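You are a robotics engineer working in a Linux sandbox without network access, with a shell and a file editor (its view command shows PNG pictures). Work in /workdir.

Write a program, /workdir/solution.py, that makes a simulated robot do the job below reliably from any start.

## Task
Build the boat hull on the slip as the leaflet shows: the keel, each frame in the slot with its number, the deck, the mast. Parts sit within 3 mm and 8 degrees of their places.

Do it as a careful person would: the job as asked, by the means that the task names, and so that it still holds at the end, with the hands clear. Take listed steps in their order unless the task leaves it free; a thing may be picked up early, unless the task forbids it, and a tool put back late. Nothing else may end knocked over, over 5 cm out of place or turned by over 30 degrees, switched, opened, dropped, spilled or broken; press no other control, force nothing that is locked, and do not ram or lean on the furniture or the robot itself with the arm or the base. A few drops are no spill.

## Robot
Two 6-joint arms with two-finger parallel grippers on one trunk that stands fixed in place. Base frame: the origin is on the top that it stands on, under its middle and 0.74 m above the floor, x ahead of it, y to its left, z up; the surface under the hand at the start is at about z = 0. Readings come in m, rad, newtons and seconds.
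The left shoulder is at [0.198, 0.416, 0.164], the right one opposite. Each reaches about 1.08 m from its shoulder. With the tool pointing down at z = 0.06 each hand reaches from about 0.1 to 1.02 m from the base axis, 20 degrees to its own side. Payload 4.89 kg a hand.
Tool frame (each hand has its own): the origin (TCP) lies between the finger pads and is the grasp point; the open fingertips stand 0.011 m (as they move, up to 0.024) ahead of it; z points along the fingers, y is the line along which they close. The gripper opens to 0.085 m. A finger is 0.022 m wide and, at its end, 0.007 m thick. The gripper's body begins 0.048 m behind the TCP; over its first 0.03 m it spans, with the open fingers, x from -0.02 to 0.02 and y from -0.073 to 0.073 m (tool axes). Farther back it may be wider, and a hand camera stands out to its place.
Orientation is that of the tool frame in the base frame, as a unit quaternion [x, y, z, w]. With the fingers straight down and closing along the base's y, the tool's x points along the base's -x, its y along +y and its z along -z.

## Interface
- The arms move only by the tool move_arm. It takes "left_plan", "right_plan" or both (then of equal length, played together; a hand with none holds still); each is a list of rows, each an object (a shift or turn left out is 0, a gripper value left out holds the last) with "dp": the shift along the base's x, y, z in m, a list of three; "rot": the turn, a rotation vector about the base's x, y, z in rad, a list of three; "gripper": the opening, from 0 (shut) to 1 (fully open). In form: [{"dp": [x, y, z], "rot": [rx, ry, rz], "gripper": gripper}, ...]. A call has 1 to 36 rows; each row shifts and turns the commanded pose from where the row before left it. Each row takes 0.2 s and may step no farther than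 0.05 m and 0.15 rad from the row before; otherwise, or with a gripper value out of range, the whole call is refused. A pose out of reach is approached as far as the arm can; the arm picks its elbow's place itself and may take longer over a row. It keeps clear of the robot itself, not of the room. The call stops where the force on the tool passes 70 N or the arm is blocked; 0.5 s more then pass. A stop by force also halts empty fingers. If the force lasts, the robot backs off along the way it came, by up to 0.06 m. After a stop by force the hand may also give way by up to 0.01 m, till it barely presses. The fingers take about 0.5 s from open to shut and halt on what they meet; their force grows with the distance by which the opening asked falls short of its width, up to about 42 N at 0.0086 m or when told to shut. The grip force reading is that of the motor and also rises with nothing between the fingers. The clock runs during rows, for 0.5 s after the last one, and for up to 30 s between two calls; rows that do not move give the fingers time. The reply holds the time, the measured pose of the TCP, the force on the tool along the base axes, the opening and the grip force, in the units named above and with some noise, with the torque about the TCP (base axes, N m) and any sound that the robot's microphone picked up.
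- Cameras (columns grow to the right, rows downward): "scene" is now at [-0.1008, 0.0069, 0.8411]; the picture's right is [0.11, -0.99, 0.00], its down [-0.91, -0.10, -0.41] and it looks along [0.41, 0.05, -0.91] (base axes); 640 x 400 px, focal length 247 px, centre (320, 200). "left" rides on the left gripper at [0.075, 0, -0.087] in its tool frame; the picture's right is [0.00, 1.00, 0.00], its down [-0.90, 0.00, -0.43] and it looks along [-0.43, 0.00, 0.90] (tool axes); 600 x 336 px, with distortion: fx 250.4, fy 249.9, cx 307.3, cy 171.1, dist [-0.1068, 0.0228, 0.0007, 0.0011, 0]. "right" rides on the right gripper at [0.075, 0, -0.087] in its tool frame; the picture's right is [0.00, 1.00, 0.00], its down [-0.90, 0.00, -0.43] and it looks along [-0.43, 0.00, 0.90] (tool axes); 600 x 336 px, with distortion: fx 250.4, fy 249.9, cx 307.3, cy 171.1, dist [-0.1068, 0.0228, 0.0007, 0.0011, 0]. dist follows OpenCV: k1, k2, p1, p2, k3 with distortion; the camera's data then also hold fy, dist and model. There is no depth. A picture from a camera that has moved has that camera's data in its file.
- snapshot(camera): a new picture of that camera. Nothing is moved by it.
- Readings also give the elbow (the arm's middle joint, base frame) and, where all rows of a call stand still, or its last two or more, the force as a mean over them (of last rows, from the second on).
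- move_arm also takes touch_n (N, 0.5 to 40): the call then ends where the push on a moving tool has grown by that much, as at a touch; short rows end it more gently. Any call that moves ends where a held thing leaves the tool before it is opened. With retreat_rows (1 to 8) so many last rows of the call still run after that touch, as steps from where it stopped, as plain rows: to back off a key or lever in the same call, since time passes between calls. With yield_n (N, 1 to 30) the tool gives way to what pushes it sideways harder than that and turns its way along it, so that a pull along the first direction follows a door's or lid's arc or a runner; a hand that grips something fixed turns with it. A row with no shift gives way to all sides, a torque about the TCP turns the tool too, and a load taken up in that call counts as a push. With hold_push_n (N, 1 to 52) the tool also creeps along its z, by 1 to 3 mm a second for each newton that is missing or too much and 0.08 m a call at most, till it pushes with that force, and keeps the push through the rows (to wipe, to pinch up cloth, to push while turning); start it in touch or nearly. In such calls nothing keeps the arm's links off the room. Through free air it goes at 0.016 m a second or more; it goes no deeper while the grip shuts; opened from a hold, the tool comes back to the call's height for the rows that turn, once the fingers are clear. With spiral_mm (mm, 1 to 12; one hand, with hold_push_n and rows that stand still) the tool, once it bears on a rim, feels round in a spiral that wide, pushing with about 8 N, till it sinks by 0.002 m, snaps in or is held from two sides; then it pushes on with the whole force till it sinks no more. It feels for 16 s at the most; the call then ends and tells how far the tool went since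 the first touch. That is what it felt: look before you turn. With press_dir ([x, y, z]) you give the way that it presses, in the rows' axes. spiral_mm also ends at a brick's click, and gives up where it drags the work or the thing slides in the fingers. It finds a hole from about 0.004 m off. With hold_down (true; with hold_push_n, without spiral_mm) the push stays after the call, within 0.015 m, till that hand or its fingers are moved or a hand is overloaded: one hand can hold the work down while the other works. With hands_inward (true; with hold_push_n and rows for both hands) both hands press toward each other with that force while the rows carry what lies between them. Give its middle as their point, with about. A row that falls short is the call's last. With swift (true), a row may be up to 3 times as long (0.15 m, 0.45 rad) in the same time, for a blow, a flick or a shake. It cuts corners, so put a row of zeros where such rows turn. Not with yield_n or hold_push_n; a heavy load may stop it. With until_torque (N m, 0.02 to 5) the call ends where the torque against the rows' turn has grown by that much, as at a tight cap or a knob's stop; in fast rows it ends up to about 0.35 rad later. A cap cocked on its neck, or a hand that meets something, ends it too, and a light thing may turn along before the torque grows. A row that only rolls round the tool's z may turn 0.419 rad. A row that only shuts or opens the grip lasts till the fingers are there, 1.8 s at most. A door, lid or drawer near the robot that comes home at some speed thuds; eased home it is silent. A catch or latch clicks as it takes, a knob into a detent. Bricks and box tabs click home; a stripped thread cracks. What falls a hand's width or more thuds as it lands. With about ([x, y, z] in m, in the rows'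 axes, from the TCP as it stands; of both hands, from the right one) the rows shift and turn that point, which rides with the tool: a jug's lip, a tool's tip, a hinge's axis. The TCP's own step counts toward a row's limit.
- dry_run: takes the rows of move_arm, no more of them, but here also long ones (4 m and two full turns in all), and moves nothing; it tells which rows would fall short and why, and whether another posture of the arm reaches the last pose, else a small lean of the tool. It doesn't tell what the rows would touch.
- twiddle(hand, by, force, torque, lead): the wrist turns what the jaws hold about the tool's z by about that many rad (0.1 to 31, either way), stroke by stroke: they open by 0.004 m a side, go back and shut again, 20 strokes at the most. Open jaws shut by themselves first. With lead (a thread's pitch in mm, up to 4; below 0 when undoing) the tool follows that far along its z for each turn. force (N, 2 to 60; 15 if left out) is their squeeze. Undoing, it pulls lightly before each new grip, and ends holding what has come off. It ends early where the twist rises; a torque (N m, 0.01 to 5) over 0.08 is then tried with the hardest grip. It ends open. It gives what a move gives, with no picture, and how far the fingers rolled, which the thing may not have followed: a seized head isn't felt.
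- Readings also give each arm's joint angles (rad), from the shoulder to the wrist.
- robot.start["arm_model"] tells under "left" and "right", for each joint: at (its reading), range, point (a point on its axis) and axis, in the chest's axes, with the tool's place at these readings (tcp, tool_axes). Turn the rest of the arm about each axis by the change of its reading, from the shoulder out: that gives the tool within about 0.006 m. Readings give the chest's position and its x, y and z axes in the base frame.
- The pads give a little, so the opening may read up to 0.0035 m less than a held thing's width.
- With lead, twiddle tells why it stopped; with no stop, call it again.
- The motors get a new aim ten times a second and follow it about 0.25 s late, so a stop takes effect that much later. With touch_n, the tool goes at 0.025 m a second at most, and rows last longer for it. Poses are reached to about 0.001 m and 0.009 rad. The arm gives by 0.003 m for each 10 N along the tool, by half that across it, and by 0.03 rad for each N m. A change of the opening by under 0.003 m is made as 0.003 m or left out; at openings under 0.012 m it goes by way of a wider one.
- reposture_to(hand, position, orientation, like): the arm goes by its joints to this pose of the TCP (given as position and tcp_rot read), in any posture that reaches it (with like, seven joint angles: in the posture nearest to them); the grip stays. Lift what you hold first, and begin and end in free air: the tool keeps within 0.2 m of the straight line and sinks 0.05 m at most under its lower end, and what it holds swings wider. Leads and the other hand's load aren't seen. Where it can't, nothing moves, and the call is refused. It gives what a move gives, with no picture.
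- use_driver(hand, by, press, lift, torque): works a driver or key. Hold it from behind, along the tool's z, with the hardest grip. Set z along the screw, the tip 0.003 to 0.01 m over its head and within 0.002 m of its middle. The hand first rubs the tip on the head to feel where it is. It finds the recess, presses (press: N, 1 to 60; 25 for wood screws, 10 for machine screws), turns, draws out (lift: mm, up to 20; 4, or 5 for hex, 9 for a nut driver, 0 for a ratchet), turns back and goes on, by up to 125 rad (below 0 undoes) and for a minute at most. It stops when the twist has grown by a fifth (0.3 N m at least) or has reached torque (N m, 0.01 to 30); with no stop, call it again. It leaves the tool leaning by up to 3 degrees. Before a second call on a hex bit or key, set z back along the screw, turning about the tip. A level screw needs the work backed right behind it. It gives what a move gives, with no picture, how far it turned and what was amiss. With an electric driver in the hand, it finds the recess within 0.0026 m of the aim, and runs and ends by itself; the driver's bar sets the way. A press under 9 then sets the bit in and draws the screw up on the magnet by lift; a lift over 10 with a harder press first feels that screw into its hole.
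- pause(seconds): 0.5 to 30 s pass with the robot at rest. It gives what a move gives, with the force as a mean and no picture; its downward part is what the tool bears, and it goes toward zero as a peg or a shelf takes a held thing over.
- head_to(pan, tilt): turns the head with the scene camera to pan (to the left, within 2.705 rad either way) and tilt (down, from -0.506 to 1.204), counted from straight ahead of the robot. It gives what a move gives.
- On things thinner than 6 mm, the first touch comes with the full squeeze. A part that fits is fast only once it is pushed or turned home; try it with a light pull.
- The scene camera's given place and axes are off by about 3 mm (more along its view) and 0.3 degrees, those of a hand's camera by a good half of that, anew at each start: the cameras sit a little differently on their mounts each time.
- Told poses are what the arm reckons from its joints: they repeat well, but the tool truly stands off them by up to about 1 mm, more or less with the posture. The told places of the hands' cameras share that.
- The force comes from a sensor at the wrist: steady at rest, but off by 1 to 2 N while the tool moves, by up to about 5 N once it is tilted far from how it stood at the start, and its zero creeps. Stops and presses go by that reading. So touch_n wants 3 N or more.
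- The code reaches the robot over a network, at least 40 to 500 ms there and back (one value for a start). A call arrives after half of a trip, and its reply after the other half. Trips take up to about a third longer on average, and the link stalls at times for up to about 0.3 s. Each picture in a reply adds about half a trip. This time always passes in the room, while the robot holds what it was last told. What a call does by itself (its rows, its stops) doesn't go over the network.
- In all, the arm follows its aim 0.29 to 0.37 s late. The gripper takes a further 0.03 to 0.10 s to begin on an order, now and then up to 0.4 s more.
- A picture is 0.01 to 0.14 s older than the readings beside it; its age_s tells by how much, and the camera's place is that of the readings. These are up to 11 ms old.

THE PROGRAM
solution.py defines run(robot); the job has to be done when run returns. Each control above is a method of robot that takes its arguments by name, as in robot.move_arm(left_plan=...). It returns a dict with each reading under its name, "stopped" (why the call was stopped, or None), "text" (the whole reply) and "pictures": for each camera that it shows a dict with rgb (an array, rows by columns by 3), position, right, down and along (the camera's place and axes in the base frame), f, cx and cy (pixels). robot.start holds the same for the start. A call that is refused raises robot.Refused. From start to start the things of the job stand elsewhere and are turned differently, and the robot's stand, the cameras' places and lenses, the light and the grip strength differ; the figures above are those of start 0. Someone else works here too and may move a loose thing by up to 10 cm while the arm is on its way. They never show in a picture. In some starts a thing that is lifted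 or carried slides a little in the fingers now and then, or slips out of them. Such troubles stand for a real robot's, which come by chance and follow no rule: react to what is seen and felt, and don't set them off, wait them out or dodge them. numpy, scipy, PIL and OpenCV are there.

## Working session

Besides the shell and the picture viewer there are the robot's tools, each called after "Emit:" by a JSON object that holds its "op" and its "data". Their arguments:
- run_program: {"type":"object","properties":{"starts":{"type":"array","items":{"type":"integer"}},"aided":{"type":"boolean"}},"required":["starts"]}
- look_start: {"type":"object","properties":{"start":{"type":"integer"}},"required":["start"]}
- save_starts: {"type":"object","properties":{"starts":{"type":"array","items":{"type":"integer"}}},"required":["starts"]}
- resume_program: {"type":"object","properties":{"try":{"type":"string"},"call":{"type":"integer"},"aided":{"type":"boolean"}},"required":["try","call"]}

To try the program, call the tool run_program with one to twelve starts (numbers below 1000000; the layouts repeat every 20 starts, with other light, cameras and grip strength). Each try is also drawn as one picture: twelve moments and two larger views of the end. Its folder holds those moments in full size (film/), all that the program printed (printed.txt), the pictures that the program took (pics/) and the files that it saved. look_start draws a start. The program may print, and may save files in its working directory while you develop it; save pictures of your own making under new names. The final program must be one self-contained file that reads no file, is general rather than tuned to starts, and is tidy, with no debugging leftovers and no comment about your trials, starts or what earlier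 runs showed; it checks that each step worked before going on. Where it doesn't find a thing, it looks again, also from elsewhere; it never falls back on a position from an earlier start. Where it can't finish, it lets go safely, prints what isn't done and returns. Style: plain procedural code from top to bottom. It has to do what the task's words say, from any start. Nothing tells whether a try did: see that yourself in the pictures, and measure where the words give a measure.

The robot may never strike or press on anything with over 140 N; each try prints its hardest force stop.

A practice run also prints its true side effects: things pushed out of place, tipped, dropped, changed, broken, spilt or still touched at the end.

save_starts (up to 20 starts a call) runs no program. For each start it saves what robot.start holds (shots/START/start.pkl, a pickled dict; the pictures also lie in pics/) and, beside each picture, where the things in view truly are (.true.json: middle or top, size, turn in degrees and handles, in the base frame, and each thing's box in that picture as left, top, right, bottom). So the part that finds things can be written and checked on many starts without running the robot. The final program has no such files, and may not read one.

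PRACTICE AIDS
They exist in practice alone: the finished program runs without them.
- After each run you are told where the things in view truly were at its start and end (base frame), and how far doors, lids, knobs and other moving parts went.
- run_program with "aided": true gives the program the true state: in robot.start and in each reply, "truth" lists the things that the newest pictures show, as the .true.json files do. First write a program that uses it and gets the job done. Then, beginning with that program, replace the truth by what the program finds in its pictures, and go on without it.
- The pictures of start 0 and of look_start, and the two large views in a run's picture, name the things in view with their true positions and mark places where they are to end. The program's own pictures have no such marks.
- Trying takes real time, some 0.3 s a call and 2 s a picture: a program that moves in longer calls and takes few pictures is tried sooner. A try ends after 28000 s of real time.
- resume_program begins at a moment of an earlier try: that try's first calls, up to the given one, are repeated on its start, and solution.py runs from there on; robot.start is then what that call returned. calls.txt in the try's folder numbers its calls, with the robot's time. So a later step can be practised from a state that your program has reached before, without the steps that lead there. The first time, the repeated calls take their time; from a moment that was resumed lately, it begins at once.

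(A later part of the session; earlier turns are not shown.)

View /tmp/a.png

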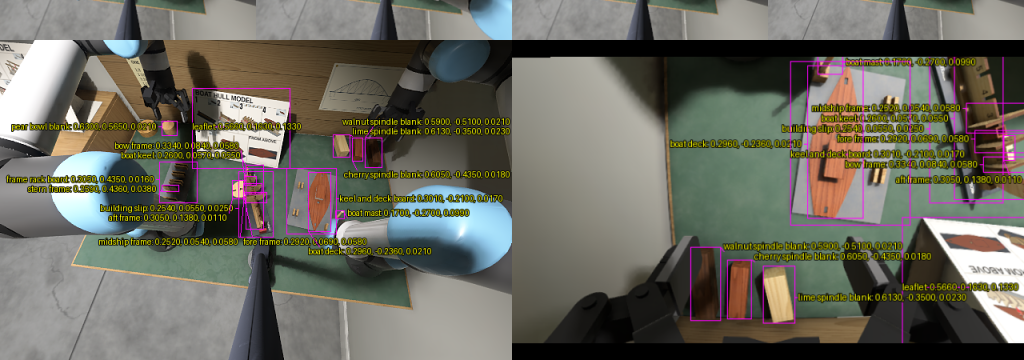

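```bash
cd /workdir && wc -l src/*.py dev/*.py && cat src/a_shapes.py
```

```text
   231 src/a_shapes.py
   364 src/b_vision.py
   284 src/c_motion.py
   165 src/d_grips.py
   542 src/e_job.py
    21 dev/b1.py
    11 dev/b2.py
    56 dev/base.py
     8 dev/build.py
    10 dev/col.py
    22 dev/e1.py
    47 dev/e2.py
    60 dev/e3.py
   104 dev/e4.py
   145 dev/e5.py
   108 dev/fitgeo.py
    49 dev/g1.py
    49 dev/g2.py
    30 dev/geo.py
    27 dev/lib.py
    14 dev/mont.py
    11 dev/q1.py
    21 dev/q2.py
    21 dev/sum.py
    11 dev/t1.py
    15 dev/t2.py
    23 dev/t3.py
    57 dev/wrap.py
    19 dev/x1.py
  2525 total
"""Builds the boat hull on its slip: the keel, the five frames, the deck and the mast.

Every thing is found by fitting a model of its shape to the hand cameras' pictures. One hand carries a part while
the other watches, so that the part is measured against its seat just before it goes in, and again afterwards.
"""
import itertools

import cv2
import numpy as np
from scipy.spatial import cKDTree
from scipy.spatial.transform import Rotation

MM = 0.001
DEG = np.pi / 180
HANDS = ("left", "right")
OTHER = {"left": "right", "right": "left"}
SIDE = {"left": 1, "right": -1}
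UP = np.array([0.0, 0.0, 1.0])
RANDOM = np.random.default_rng(0)
inv = np.linalg.inv


# ---------------------------------------------------------------- poses (4 x 4 matrices)

def rigid(rotation, position):
    matrix = np.eye(4)
    matrix[:3, :3] = rotation
    matrix[:3, 3] = position
    return matrix


def pose(x=0.0, y=0.0, z=0.0, yaw=0.0, pitch=0.0, roll=0.0):
    return rigid(Rotation.from_euler("ZYX", [yaw, pitch, roll]).as_matrix(), [x, y, z])


def twist(step):
    """The pose that a shift and a rotation vector make."""
    return rigid(Rotation.from_rotvec(step[3:]).as_matrix(), step[:3])


def untwist(matrix):
    return np.r_[matrix[:3, 3], Rotation.from_matrix(matrix[:3, :3]).as_rotvec()]


def shifted(matrix, shift):
    return rigid(matrix[:3, :3], matrix[:3, 3] + shift)


def apply(matrix, points):
    return np.asarray(points) @ matrix[:3, :3].T + matrix[:3, 3]


def unit(vectors):
    return vectors / (np.linalg.norm(vectors, axis=-1, keepdims=True) + 1e-12)


def dot(a, b):
    return (a * b).sum(-1)


# ---------------------------------------------------------------- shapes (measures in mm)

def loft(base, top, wood=True):
    """A solid between two polygons with equally many corners."""
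    base, top = np.array(base, float) * MM, np.array(top, float) * MM
    if np.cross(base, np.roll(base, -1, 0)).sum(0) @ (top - base).mean(0) < 0:
        base, top = base[::-1], top[::-1]
    return [(base, top, wood)]


def prism(outline, axis, low, high, wood=True):
    outline = np.array(outline, float)
    return loft(np.insert(outline, axis, low, 1), np.insert(outline, axis, high, 1), wood)


def rectangle(x0, x1, y0, y1, z):
    return [(x0, y0, z), (x1, y0, z), (x1, y1, z), (x0, y1, z)]


def block(x0, x1, y0, y1, z0, z1, wood=True):
    return loft(rectangle(x0, x1, y0, y1, z0), rectangle(x0, x1, y0, y1, z1), wood)


def ring(radius, z, x=0.0):
    return [(x + radius * np.cos(a), radius * np.sin(a), z) for a in np.arange(12) * np.pi / 6]


def mirrored(half):
    return half + [(-x, z) for x, z in half[::-1]]


def mesh(solids):
    """The faces of these solids, and their edges, each with the two faces that meet there."""
    faces, edges, meeting, solid_of, wood_of = [], [], [], [], []
    for number, (base, top, wood) in enumerate(solids):
        count, first = len(base), len(faces)
        faces += [base[::-1], top]
        for i in range(count):
            j, side = (i + 1) % count, first + 2 + i
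            faces.append(np.array([base[i], base[j], top[j], top[i]]))
            edges += [(base[i], base[j]), (top[j], top[i]), (base[j], top[j])]
            meeting += [(side, first), (side, first + 1), (side, first + 2 + j)]
        solid_of += [number] * (count + 2)
        wood_of += [wood] * (count + 2)
    normals = unit(np.array([np.cross(face - face[0], np.roll(face, -1, 0) - face[0]).sum(0) for face in faces]))
    return {"faces": faces, "normal": normals, "corner": np.array([face[0] for face in faces]),
            "edges": np.array(edges), "meeting": np.array(meeting), "solid": np.array(solid_of),
            "wood": np.array(wood_of)}


def make_shape(solids, halo, spacing=5 * MM):
    """A mesh with a cloud of points on its surface, and a halo of points that lie just outside its outline."""
    shape = mesh(solids)
    cloud = [np.linspace(a, b, 2 + int(np.linalg.norm(b - a) / spacing))[:-1] for a, b in shape["edges"]]
    for face, normal in zip(shape["faces"], shape["normal"]):
        u = unit(face[1] - face[0])
        plane = np.array([u, np.cross(normal, u)])
        flat = ((face - face[0]) @ plane.T).astype(np.float32)
        spans = [np.arange(low + spacing / 2, high, spacing) for low, high in zip(flat.min(0), flat.max(0))]
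        inside = [p for p in itertools.product(*spans) if cv2.pointPolygonTest(flat, tuple(map(float, p)), False) > 0]
        cloud.append(face[0] + np.reshape(inside, (-1, 2)) @ plane)
    cloud = np.vstack(cloud)
    shape["cloud"] = cloud[np.unique(np.round(cloud / (0.6 * spacing)), axis=0, return_index=True)[1]]
    shape["middle"] = (cloud.min(0) + cloud.max(0)) / 2
    halo = np.array(halo, float) * MM
    shape["halo"] = np.vstack([np.linspace(a, b, 2 + int(np.linalg.norm(b - a) / spacing))
                               for a, b in zip(halo, np.roll(halo, -1, 0))])
    return shape


SLOT_X = (79, 35, -9, -53, -97)
FRAME_WIDTH = (52, 80, 100, 90, 66)
FRAMES = tuple("frame %d" % number for number in range(1, 6))
PARTS = ("keel",) + FRAMES + ("deck", "mast")
TAB_X = (-135, 121)
MAST_X = 13
RACK_PITCH = 46


def keel_shape():
    outline = [(-145, 0), (-145, 76), (-125, 76), (-121, 56)]
    for x in SLOT_X[::-1]:
        outline += [(x - 4.75, 56), (x - 3.3, 54), (x - 3.3, 36), (x + 3.3, 36), (x + 3.3, 54), (x + 4.75, 56)]
    outline += [(103, 56), (107, 76), (145, 76), (135.5, 50.6), (120.7, 27.2), (100.4, 9), (75, 0.4), (60, 0)]
    solids = prism(outline, 1, -3, 3) + block(MAST_X - 10, MAST_X + 10, -10, 10, 28.5, 56)
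    for x in TAB_X:
        solids += block(x - 6, x + 6, -3, 3, 76, 81)
        solids += loft(rectangle(x - 6, x + 6, -3, 3, 81), rectangle(x - 3.6, x + 3.6, -1.3, 1.3, 85))
    halo = [(-152, -7), (-152, 90), (-118, 90), (-114, 64), (96, 64), (100, 90), (154, 90), (130, 20), (80, -7)]
    return make_shape(solids, np.insert(halo, 1, 0, 1))


def frame_shape(width):
    heights = (60, 47, 34, 23, 14, 7, 2.5, 0.6, 0)
    shares = (1, 0.983, 0.947, 0.885, 0.81, 0.71, 0.6, 0.47, 0.25)
    half = [(share * width / 2, z) for share, z in zip(shares, heights)] + [(4.75, 0), (3.3, 2), (3.3, 20)]
    halo = mirrored([(width / 2 + 5, 66), (width / 2 + 4, 30), (0.35 * width + 4, -5)])
    return make_shape(prism(mirrored(half), 1, -3, 3), np.insert(halo, 1, 0, 1), 4 * MM)


def deck_shape():
    half = list(zip((-149, -125, -100, -75, -55, -35, -15, 5, 25, 50, 80, 110, 143, 149),
                    (22, 29, 36.2, 42.45, 46.65, 49.8, 51.2, 49.6, 45.7, 38.6, 28.7, 17.8, 5.3, 2.7)))
    outline = half + [(x, -y) for x, y in half[::-1]]
    solids = prism(outline, 2, 0, 4) + block(-71, -1.6, -17.3, 17.3, 4, 22, False) + block(-74, 1, -20, 20, 22, 25)
    halo = [(1.05 * x, y + 7 * np.sign(y), 2) for x, y in outline]
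    return make_shape(solids, halo)


def mast_shape():
    steps = [ring(radius, z) for radius, z in ((5, 0), (5, 92), (3.7, 173), (4.5, 178), (2.4, 182))]
    solids = [solid for low, high in zip(steps, steps[1:]) for solid in loft(low, high)]
    halo = [(0, -11, -8), (0, 11, -8), (0, 11, 190), (0, -11, 190)]
    return make_shape(solids, halo, 4 * MM)


def slip_shape():
    solids = block(-155, 155, -45, 45, 0, 12, False)
    for side in (-1, 1):
        rail = [(3.15, 12), (18.15, 12), (18.15, 25), (5.2, 25), (3.15, 21.8)]
        solids += prism([(side * y, z) for y, z in rail], 0, -127.7, 79)
    solids += prism([(-152.8, 12), (-140.4, 12), (-140.4, 42.7), (-143.6, 50), (-152.8, 50)], 1, -15, 15)
    solids += prism([(108, 12), (135, 12), (135, 37.2), (125.5, 37.2), (108, 21)], 1, -15, 15)
    return make_shape(solids, rectangle(-165, 165, -55, 55, 0))


def rack_shape():
    solids = block(-65, 65, -120, 120, 0, 8, False)
    for y in RACK_PITCH * np.arange(-2, 3):
        solids += block(-30, 30, y + 3.5, y + 9.6, 8, 32) + block(-30, 30, y - 9.6, y - 3.5, 8, 32)
    return make_shape(solids, rectangle(-75, 75, -130, 130, 0))


def board_shape():
    solids = block(-150, 150, -95, 95, 0, 8, False) + block(-139, -113, -93, -67, 8, 34)
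    for x in (-90, 53):
        solids += block(x - 15, x + 15, 69.3, 77.5, 8, 23.7) + block(x - 15, x + 15, 54.5, 62.7, 8, 23.7)
    return make_shape(solids, rectangle(-160, 160, -105, 105, 0), 6 * MM)


SHAPE = {"keel": keel_shape(), "deck": deck_shape(), "mast": mast_shape(), "slip": slip_shape(),
         "rack": rack_shape(), "board": board_shape()}
SHAPE.update({name: frame_shape(width) for name, width in zip(FRAMES, FRAME_WIDTH)})

# Where the holders of the board and of the rack are, and where each part belongs on the thing that takes it.
HOLDER = {"keel": pose(1 * MM, 66 * MM, 8 * MM), "mast": pose(-126 * MM, -80 * MM, 8 * MM)}
HOLDER.update({name: pose(0, RACK_PITCH * MM * (i - 2), 8 * MM) for i, name in enumerate(FRAMES)})
SEAT = {"keel": ("slip", pose(6 * MM, 0, 12 * MM)), "deck": ("keel", pose(0, 0, 76 * MM)),
        "mast": ("deck", pose(MAST_X * MM, 0, -44 * MM))}
SEAT.update({name: ("keel", pose(x * MM, 0, 16 * MM, np.pi / 2)) for name, x in zip(FRAMES, SLOT_X)})

FULL_GAP = 0.085


def tip_reach(gap):
    """How far the fingertips stand ahead of the TCP at this opening."""
    return np.interp(gap, [0, 0.021, 0.0425, 0.059, 0.0725, 0.085], [0.024, 0.024, 0.022, 0.0192, 0.0155, 0.0107])


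def hand_boxes(gap):
    """The hand as boxes in the tool frame: both pads first, then fingers, knuckles, body and camera."""
    g, tip = gap / 2 / MM, tip_reach(gap) / MM
    boxes = []
    for half_width, inner, outer, back, front in ((11, g, g + 7, tip - 38, tip), (11, g + 7, g + 13, tip - 40, tip - 6),
                                                  (19.5, g + 2, g + 31, tip - 60, tip - 39)):
        boxes += [(-half_width, half_width, inner, outer, back, front),
                  (-half_width, half_width, -outer, -inner, back, front)]
    wide = max(64, g + 32)
    boxes += [(-19.5, 19.5, -wide, wide, -95, min(tip - 60, -45)), (-40, 40, -42, 42, -200, -95),
              (-56, 93, -20, 20, -128, -82)]
    return np.array(boxes, float)
```

```bash
cd /workdir && cat src/b_vision.py
```

```text
# ---------------------------------------------------------------- pictures

WHERE = {}  # each thing's pose, as far as it is known; a held part has its pose in ARM instead
LOST = {}  # where a part was last known to be, when it is no longer there
MOUNT = {hand: np.eye(4) for hand in HANDS}  # how each hand's camera truly sits against its told place
TINT = {}  # each camera's colour of the bench
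FINE = 2  # models are drawn this many times finer than the pictures


def develop(picture, camera, hands):
    """A picture without distortion, with maps of how surely each pixel shows wood, and the bench."""
    rgb = picture["rgb"].astype(np.float32)
    rows, columns = rgb.shape[:2]
    lens = np.array([[picture["f"], 0, picture["cx"]], [0, picture.get("fy", picture["f"]), picture["cy"]], [0, 0, 1]])
    size = (columns + 60, rows + 24)
    plain = np.array([[picture["f"], 0, size[0] / 2], [0, picture["f"], size[1] / 2], [0, 0, 1]])
    x, y = cv2.initUndistortRectifyMap(lens, np.array(picture.get("dist", [0.0] * 5)), None, plain, size, cv2.CV_32FC1)
    rgb = np.clip(cv2.remap(rgb, x, y, cv2.INTER_CUBIC, borderMode=cv2.BORDER_REPLICATE), 0, 255)
    tone = np.log(cv2.GaussianBlur(rgb, (0, 0), 0.7) + 6)
    colour = np.dstack([tone[..., 0] - tone[..., 1], tone[..., 1] - tone[..., 2], tone[..., 1]])
    green = colour[colour[..., 0] - 0.35 * colour[..., 1] < -0.2]
    if len(green) > 3000:
        TINT[camera] = np.median(green[green[:, 2] >= np.percentile(green[:, 2], 70)], axis=0)
    red, yellow, bright = np.moveaxis(colour - TINT.get(camera, (-0.23, 0.19, 4.8)), 2, 0)
    bench = 0.5 - 0.5 * np.tanh((red - 0.3 * yellow - 0.14) / 0.06)
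    glare = np.clip((rgb[..., 0] - 225) / 25, 0, 1)
    wood = 0.5 + 0.5 * np.tanh((red + 0.5 * yellow + 0.04 * np.minimum(bright, 0) + 0.16 * glare - 0.3) / 0.08)
    axes = Rotation.from_matrix(np.array([picture["right"], picture["down"], picture["along"]]).T).as_matrix()
    return {"camera": camera, "told": rigid(axes, picture["position"]), "f": picture["f"], "centre": plain[:2, 2],
            "rgb": rgb, "wood": (wood * (1 - bench)).astype(np.float32), "bench": bench.astype(np.float32),
            "valid": (x > 1) & (x < columns - 2) & (y > 1) & (y < rows - 2), "hands": hands, "nudge": np.eye(4)}


def eye(view):
    return view["told"] @ MOUNT.get(view["camera"], np.eye(4)) @ view["nudge"]


def pixels(view, points):
    """Where points, given in the camera's frame, show in the picture."""
    return view["f"] * points[..., :2] / np.maximum(points[..., 2:], 1e-3) + view["centre"]


def read(image, places, scale=1):
    """The image's values at these places of the picture; beyond it, those at its border."""
    at = ((places + 0.5) * scale).astype(int)
    return image[np.clip(at[..., 1], 0, image.shape[0] - 1), np.clip(at[..., 0], 0, image.shape[1] - 1)]


def draw(view, world):
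    """What the camera would see of the world and the hands: depth and face at each pixel, and each face's data."""
    meshes = [(name, SHAPE[name], place) for name, place in world.items()]
    for hand, (tool, gap) in view["hands"].items():
        boxes = hand_boxes(gap)[:7 if hand == view["camera"] else None] + 0.7 * np.array([-1, 1] * 3)
        meshes.append((hand, mesh([solid for box in boxes for solid in block(*box, wood=False)]), tool))
    height, width = FINE * np.array(view["valid"].shape)
    depth, label = np.full((height, width), 9, np.float32), np.zeros((height, width), np.int32)
    across = (((np.arange(width) + 0.5) / FINE - 0.5 - view["centre"][0]) / view["f"]).astype(np.float32)
    down = (((np.arange(height) + 0.5) / FINE - 0.5 - view["centre"][1]) / view["f"]).astype(np.float32)
    first, normals, levels, solids, wood = {}, [np.zeros((1, 3))], [[9]], [[-1]], [[False]]
    for name, shape, place in meshes:
        relative = inv(eye(view)) @ place
        first[name] = sum(map(len, solids))
        normals.append(shape["normal"] @ relative[:3, :3].T)
        solids.append(shape["solid"] + first[name])
        wood.append(shape["wood"])
        levels.append(dot(normals[-1], apply(relative, shape["corner"])))
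        for face in np.nonzero(levels[-1] < 0)[0]:
            corners = apply(relative, shape["faces"][face])
            outline = (pixels(view, corners) + 0.5) * FINE - 0.5
            x0, y0 = np.maximum(outline.min(0), 0).astype(int)
            x1, y1 = np.minimum(outline.max(0) + 2, (width, height)).astype(int)
            if x0 >= x1 or y0 >= y1 or corners[:, 2].min() < 0.005:
                continue
            covered = np.zeros((y1 - y0, x1 - x0), np.uint8)
            cv2.fillPoly(covered, [np.round((outline - (x0, y0)) * 16).astype(np.int32)], 1, shift=4)
            nx, ny, nz = normals[-1][face].astype(np.float32)
            slant = np.minimum(nx * across[None, x0:x1] + ny * down[y0:y1, None] + nz, np.float32(-1e-4))
            z = np.clip(np.float32(levels[-1][face]) / slant, corners[:, 2].min(), corners[:, 2].max())
            nearer = (covered > 0) & (z < depth[y0:y1, x0:x1])
            depth[y0:y1, x0:x1][nearer] = z[nearer]
            label[y0:y1, x0:x1][nearer] = first[name] + face
    return {"depth": depth, "face": label, "first": first, "normal": np.vstack(normals),
            "level": np.concatenate(levels), "solid": np.concatenate(solids), "wood": np.concatenate(wood)}


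# ---------------------------------------------------------------- fitting models to the pictures' edges

STEP = 0.5  # pixels between two readings across an edge


def visible_edges(view, drawing, name, place):
    """Points along the thing's visible edges (camera frame), the way out across each, and which part wood from none."""
    shape, relative = SHAPE[name], inv(eye(view)) @ place
    normals = shape["normal"] @ relative[:3, :3].T
    front = (dot(normals, apply(relative, shape["corner"])) < 0)[shape["meeting"]]
    sharp = dot(*normals[shape["meeting"].T]) < 0.8
    ends = apply(relative, shape["edges"])
    run = np.diff(pixels(view, ends), axis=1)[:, 0]
    wanted = np.where(front.all(1), sharp, front.any(1)) & (ends[..., 2].min(1) > 0.02)
    counts = np.where(wanted, np.minimum(np.linalg.norm(run, axis=1) / 3 + 0.3, 100), 0).astype(int)
    edge = np.repeat(np.arange(len(ends)), counts)
    share = (np.arange(len(edge)) - np.repeat(np.cumsum(counts) - counts, counts) + 0.5) / counts[edge]
    points = ends[edge, 0] + share[:, None] * (ends[edge, 1] - ends[edge, 0])
    out = unit(run[edge, ::-1] * (-1, 1)) * np.where(front[edge, :1], 1, -1)
    pair = np.where(front[edge, :1], shape["meeting"][edge], shape["meeting"][edge, ::-1]) + drawing["first"][name]
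    at, z = pixels(view, points), points[:, 2]
    inner, outer, beyond = (read(drawing["face"], at + far * out, FINE) for far in (-1.2, 1.2, 3.5))
    inner_z, outer_z = (read(drawing["depth"], at + far * out, FINE) for far in (-1.2, 1.2))
    own = (drawing["solid"][inner] == drawing["solid"][pair[:, 0]]) & (np.abs(inner_z - z) < 0.08 * z)
    apart = np.abs(dot(drawing["normal"][outer], points) - drawing["level"][outer]) > 1.5 * MM
    apart |= dot(drawing["normal"][inner], drawing["normal"][outer]) < 0.8
    outline = own & apart & (outer_z > 0.985 * z) & (outer != inner)
    crease = (inner == pair[:, 0]) & (outer == pair[:, 1])
    keep = np.where(front[edge].all(1), crease, outline)
    keep &= read(view["valid"], at + 4 * out) & read(view["valid"], at - 4 * out)
    border = drawing["wood"][inner] & ~drawing["wood"][outer] & ~drawing["wood"][beyond]
    return points[keep], out[keep], border[keep]


def across_edges(view, at, out, border, reach):
    """The contrast across each edge at offsets up to reach, and how well each offset would suit the model."""
    offsets = np.arange(-reach - 3, reach + 3.1, STEP)
    colour, wood = 0, 0
    for aside in (-1, 0, 1):
        xy = (at[:, None] + offsets[:, None] * out[:, None] + aside * out[:, None, ::-1] * (1, -1)).astype(np.float32)
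        colour = colour + cv2.remap(view["rgb"], xy, None, cv2.INTER_CUBIC, borderMode=cv2.BORDER_REPLICATE) / 3
        wood = wood + cv2.remap(view["wood"], xy, None, cv2.INTER_LINEAR, borderMode=cv2.BORDER_REPLICATE) / 3
    slope = np.linalg.norm(colour[:, 8:-4] - colour[:, 4:-8], axis=2)
    contrast = slope / (np.linalg.norm(colour[:, 6:-6], axis=2) + 60)
    strength = contrast ** 2 / (contrast ** 2 + 0.09 ** 2)
    fall = (wood[:, :-12] + wood[:, 2:-10] - wood[:, 12:] - wood[:, 10:-2]) / 2
    return slope, strength, np.where(border[:, None], 0.6 * strength + 0.7 * fall, strength)


def leverage(view, points, out):
    """How many pixels each edge point moves across its edge for each metre that it moves along the camera's axes."""
    return view["f"] / points[:, 2:] * np.c_[out, -dot(out, points[:, :2]) / points[:, 2]]


def coarse_step(marks, bodies, done, spreads):
    """The change of all unknowns that suits the edges best: many guesses are each drawn to the edges near them."""
    jacobian, suits = (np.vstack([mark[part] for mark in marks]) for part in (1, 4))
    owner = np.concatenate([np.full(len(mark[4]), [mark[0] in body[0] for body in bodies].index(True)) for mark in marks])
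    some = np.concatenate([RANDOM.permutation(np.nonzero(owner == index)[0])[:450] for index in set(owner)])
    jacobian, suits, spread = jacobian[some].reshape(len(some), -1), suits[some], spreads.ravel()
    middle, rows = suits.shape[1] // 2, np.arange(len(some))
    offsets, lure = STEP * np.arange(-middle, middle + 1), np.maximum(suits, 0) ** 3
    stiffness = 0.5 / spread ** 2
    width = 1 / np.sqrt(1 / spread ** 2 + (jacobian ** 2).sum(0) / (jacobian != 0).sum(0).clip(1) / (0.5 * offsets[-1]) ** 2)
    steps = RANDOM.normal(size=(240, len(spread))) * spread * np.linspace(0, 1.2, 240)[:, None]
    for shrink in (1, 1, 0.8, 0.6, 0.4, 0):
        for blur in (1.2 + 0.12 * offsets[-1] * shrink, 1.5, 1.0):
            mass, moment = (cv2.GaussianBlur(table, (2 * middle + 1, 1), blur / STEP, borderType=cv2.BORDER_CONSTANT)
                            for table in (lure, lure * offsets))
            pull = np.pad(moment - mass * offsets, ((0, 0), (1, 1)))
            give = inv(jacobian.T @ (0.5 * mass.max(1)[:, None] * jacobian) + np.diag(stiffness))
            for _ in range(3):
                columns = np.clip(np.round(steps @ jacobian.T / STEP).astype(int) + middle + 1, 0, 2 * middle + 2)
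                steps += (pull[rows, columns] @ jacobian - 0.2 * stiffness * (steps + done.ravel())) @ give
        columns = np.clip(np.round(steps @ jacobian.T / STEP).astype(int) + middle + 1, 0, 2 * middle + 2)
        gains = np.pad(suits, ((0, 0), (1, 1)), constant_values=0.1)[rows, columns].sum(1)
        best = steps[np.argsort(0.8 * (((steps + done.ravel()) / spread) ** 2).sum(1) - gains)[:12]]
        stirred = np.repeat(RANDOM.uniform(size=(84, len(spreads))) < 0.5, 6, 1)
        steps = np.vstack([best, np.repeat(best, 7, 0) + stirred * RANDOM.normal(size=stirred.shape) * width * shrink])
    return best[0].reshape(done.shape)


def nearest_peak(slope, strength):
    """The offset of the strongest edge near the middle of each row, and how far to trust it."""
    middle, rows = slope.shape[1] // 2, np.arange(len(slope))
    peaks = (slope[:, 1:-1] >= slope[:, :-2]) & (slope[:, 1:-1] > slope[:, 2:])
    near = np.exp(-2 * (np.arange(1 - middle, middle) / middle) ** 2)
    column = (peaks * np.sqrt(slope[:, 1:-1]) * near).argmax(1) + 1
    before, top, after = (slope[rows, column + shift] for shift in (-1, 0, 1))
    fraction = np.clip(0.5 * (before - after) / np.minimum(before - 2 * top + after, -1e-6), -0.5, 0.5)
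    return (column - middle + fraction) * STEP, peaks.any(1) * strength[rows, column]


def spread_of(shift, turn):
    """How unsure a pose is: mm along and degrees about each of its axes."""
    return np.r_[np.ones(3) * shift * MM, np.ones(3) * turn * DEG]


NUDGE = spread_of(1, 0.15)  # how far a camera may be from its told place, in any one posture of the arm


def edge_marks(views, world, bodies, pivots, reach):
    """For each thing in each view: its name, how its edge points move with every unknown, and the contrast there."""
    marks = []
    for number, view in enumerate(views):
        drawing = draw(view, world)
        for name in dict.fromkeys(name for body in bodies for name in body[0]):
            points, out, border = visible_edges(view, drawing, name, world[name])
            if len(points):
                pull = leverage(view, points, out)
                jacobian = np.zeros((len(points), len(bodies) + len(views) + 2, 6))
                for index, pivot in enumerate(pivots):
                    to_pivot = inv(pivot) @ eye(view)
                    push = pull @ to_pivot[:3, :3].T * (name in bodies[index][0])
                    jacobian[:, index] = np.c_[push, np.cross(apply(to_pivot, points), push)]
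                jacobian[:, len(bodies) + number] = -np.c_[pull, np.cross(points, pull)]
                jacobian[:, HANDS.index(view["camera"]) - 2] = jacobian[:, len(bodies) + number]
                marks.append((name, jacobian, *across_edges(view, pixels(view, points), out, border, reach)))
    return marks


def fine_step(marks, done, spreads, reach):
    """The small change of all unknowns together that puts the edge points on the nearest edges."""
    jacobian, slope, strength = (np.vstack([mark[part] for mark in marks]) for part in (1, 2, 3))
    jacobian = jacobian.reshape(len(jacobian), -1)
    offsets, trust = nearest_peak(slope, strength)
    step, stiffness = np.zeros(done.size), spreads.ravel() ** -2
    for _ in range(6):
        weights = trust / (1 + ((offsets - jacobian @ step) / (0.4 * reach)) ** 2) ** 2
        step = np.linalg.solve(jacobian.T @ (jacobian * weights[:, None]) + np.diag(stiffness),
                               jacobian.T @ (weights * offsets) - stiffness * done.ravel())
    return step.reshape(done.shape)


def fit(views, world, bodies, sweeps=(14, 6), calibrate=False):
    """Moves each body, a tuple (names, pivot, spread), till its edges lie on the pictures' edges.

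    A body whose things are also in an earlier one is the play that they have on it. Each camera may be off a little.
    Returns the new world, and for each name how well it fits (about 1 at best) and on how many points.
    """
    views, start, world = [dict(view) for view in views], world, dict(world)
    loose = spread_of((1.7, 1.7, 2.5), 0.2) if calibrate else spread_of(0.01, 0.001)
    spreads = np.array([body[2] for body in bodies] + [NUDGE] * len(views) + [loose] * 2)
    done, mounts = np.zeros_like(spreads), dict(MOUNT)
    for reach in sweeps + (3, 2.5, 2, 1):
        pivots = [body[1] @ twist(step) for body, step in zip(bodies, done)]
        marks = edge_marks(views, world, bodies, pivots, reach)
        if reach == 1 or not marks:
            break
        done += coarse_step(marks, bodies, done, spreads) if reach in sweeps else fine_step(marks, done, spreads, reach)
        world = dict(start)
        for (names, pivot, _), step in reversed(list(zip(bodies, done))):
            world.update({name: pivot @ twist(step) @ inv(pivot) @ world[name] for name in names})
        for view, step in zip(views, done[len(bodies):]):
            view["nudge"] = twist(step)
        if calibrate:
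            MOUNT.update({hand: mounts[hand] @ twist(step) for hand, step in zip(HANDS, done[-2:])})
    quality = {}
    for name in {name for body in bodies for name in body[0]}:
        suits = np.concatenate([[]] + [mark[4][:, 1:-1].max(1) for mark in marks if mark[0] == name])
        quality[name] = (suits.sum() / (len(suits) + 10), len(suits))
    return world, quality


# ---------------------------------------------------------------- searching the pictures for a thing

def evidence(view, world):
    """Maps that speak for (+1) or against (-1) wood that no known thing accounts for, and the bare bench."""
    drawing = draw(view, world)
    faces = drawing["face"][::FINE, ::FINE]
    widen = np.ones((5, 5), np.uint8)
    known = cv2.dilate(drawing["wood"][faces].astype(np.uint8), widen) > 0
    hand = faces >= min(drawing["first"][hand] for hand in view["hands"])
    seen = view["valid"] & ~hand
    seen[[0, -1]] = seen[:, [0, -1]] = False
    wood = np.where(known, np.minimum(2 * view["wood"] - 1, 0), 2 * view["wood"] - 1)
    return np.dstack([wood, 2 * view["bench"] - 1]) * seen[..., None].astype(np.float32)


def probes(names, places):
    """Points that tell whether these things are there, and what each adds for wood and for bench."""
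    first = SHAPE[names[0]]
    cloud = np.vstack([apply(place, SHAPE[name]["cloud"]) for name, place in zip(names, places)])
    if names[0] in PARTS:
        groups = [(cloud, 110, (1, 0)), (first["halo"], 60, (-0.6, 0))]
    else:
        top = first["faces"][1][0, 2]
        plate, above = cloud[np.abs(cloud[:, 2] - top) < 1e-4], cloud[cloud[:, 2] > top + 6 * MM]
        plate = plate[cKDTree(above[:, :2]).query(plate[:, :2])[0] > 10 * MM]
        groups = [(above, 70, (0.5, 0)), (plate, 70, (-0.15, -0.45)), (first["halo"], 50, (0, 0.5))]
    points = np.vstack([group[RANDOM.choice(len(group), count)] for group, count, _ in groups])
    return points, np.vstack([np.tile(weights, (count, 1)) / count for _, count, weights in groups])


def support(views, maps, poses, points, weights):
    """How well the maps bear out the probe points, for each of many poses."""
    points = np.c_[points, np.ones(len(points))].astype(np.float32)
    total = np.zeros(len(poses))
    for view, image in zip(views, maps):
        relative = (inv(eye(view)) @ poses)[:, :3].astype(np.float32)
        for begin in range(0, len(poses), 2000):
            seen = (relative[begin:begin + 2000].reshape(-1, 4) @ points.T).reshape(-1, 3, len(points))
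            scale = np.float32(view["f"]) / np.maximum(seen[:, 2], np.float32(0.01))
            x, y = (seen[:, axis] * scale + np.float32(view["centre"][axis]) for axis in (0, 1))
            values = cv2.remap(image, np.clip(x, -9, 999), np.clip(y, -9, 999), cv2.INTER_LINEAR)
            total[begin:begin + 2000] += values.reshape(len(values), -1) @ weights.ravel().astype(np.float32)
    return total


def many_poses(rotations, positions):
    poses = np.tile(np.eye(4), (len(positions), 1, 1))
    poses[:, :3, :3], poses[:, :3, 3] = rotations, positions
    return poses


def above_bench(name, poses):
    """The poses, raised where they would have the thing reach into the bench."""
    lowest = (poses[:, 2, :3] @ SHAPE[name]["edges"][:, 0].T).min(1) + poses[:, 2, 3]
    poses[:, 2, 3] -= np.minimum(lowest, 0)
    return poses


def seeds(name, views, maps, zone, standing, count=12000):
    """Random poses of the thing where the maps leave room for it; standing is its height if it stands upright."""
    spots = RANDOM.uniform((*zone[0], 0), (*zone[1], 0.2 if standing is None else 0.03), (120000, 3))
    spots[:, 2] *= RANDOM.uniform(size=len(spots))
    merit = support(views, maps, many_poses(np.eye(3), spots), np.zeros((1, 3)), np.array([[1, -0.5 * (name not in PARTS)]]))
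    spots = spots[RANDOM.choice(np.argsort(-merit)[:400 if standing is None else 8000], count)]
    yaws = Rotation.from_rotvec(np.outer(RANDOM.uniform(-np.pi, np.pi, count), UP))
    cloud = SHAPE[name]["cloud"]
    if standing is not None:
        spots -= yaws.apply(0.5 * cloud[RANDOM.choice(len(cloud), count)])
        spots[:, 2] = standing
        return many_poses(yaws.as_matrix(), spots)
    rolls = RANDOM.choice([0, 0, 0, 0, 2] if name == "deck" else [0, 1, 1, -1, -1], count) * np.pi / 2
    tilts = RANDOM.normal(size=(count, 3)) * RANDOM.choice([0.03, 0.1, 0.3, 0.8], (count, 1))
    turns = yaws * Rotation.from_rotvec(tilts) * Rotation.from_rotvec(np.outer(rolls, (1, 0, 0)))
    return above_bench(name, many_poses(turns.as_matrix(), spots - turns.apply(cloud[RANDOM.choice(len(cloud), count)])))


def search(names, places, views, world, zone, standing=None):
    """The likeliest few poses of a thing (the first of names; the others ride on it at places) within the zone."""
    name = names[0]
    maps = [evidence(view, world) for view in views]
    points, weights = probes(names, places)
    middle = SHAPE[name]["middle"]
    free = np.ones(6) if standing is None else np.array([1, 1, 0, 0, 0, 1])
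    poses = seeds(name, views, maps, zone, standing)
    scores = support(views, maps, poses, points, weights)
    for round_, shrink in enumerate(np.geomspace(1, 0.1, 24)):
        kept = np.argsort(-scores)[:max(40, 300 - 25 * round_)]
        poses, scores = np.repeat(poses[kept], 12, 0), np.repeat(scores[kept], 12)
        steps = RANDOM.normal(size=(len(poses), 6)) * free * shrink * ([0.015] * 3 + [0.25] * 3)
        steps *= (RANDOM.uniform(size=steps.shape) < 0.6) * (np.arange(len(poses)) % 12 > 0)[:, None]
        turned = Rotation.from_rotvec(steps[:, 3:]).as_matrix() @ poses[:, :3, :3]
        poses = many_poses(turned, poses[:, :3, 3] + (poses[:, :3, :3] - turned) @ middle + steps[:, :3])
        scores = support(views, maps, above_bench(name, poses), points, weights)
        winners = scores.reshape(-1, 12).argmax(1) + np.arange(0, len(poses), 12)
        poses, scores = poses[winners], scores[winners]
    found = []
    for index in np.argsort(-scores):
        if scores[index] > 0.6 * scores.max() and all(misfit(name, poses[index], other) > 0.012 for other in found):
            found.append(poses[index])
    return found[:6]


def likenesses(name):
    """The turns after which the thing looks and serves the same."""
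    count = 12 if name == "mast" else 2 if name in FRAMES + ("rack",) else 1
    return [pose(yaw=2 * np.pi * i / count) for i in range(count)]


def misfit(name, one, other):
    """The farthest that a corner of the thing lies from where it would in the other pose."""
    corners = SHAPE[name]["edges"][:, 0]
    return min(np.linalg.norm(apply(one @ turn, corners) - apply(other, corners), axis=1).max()
               for turn in likenesses(name))
```

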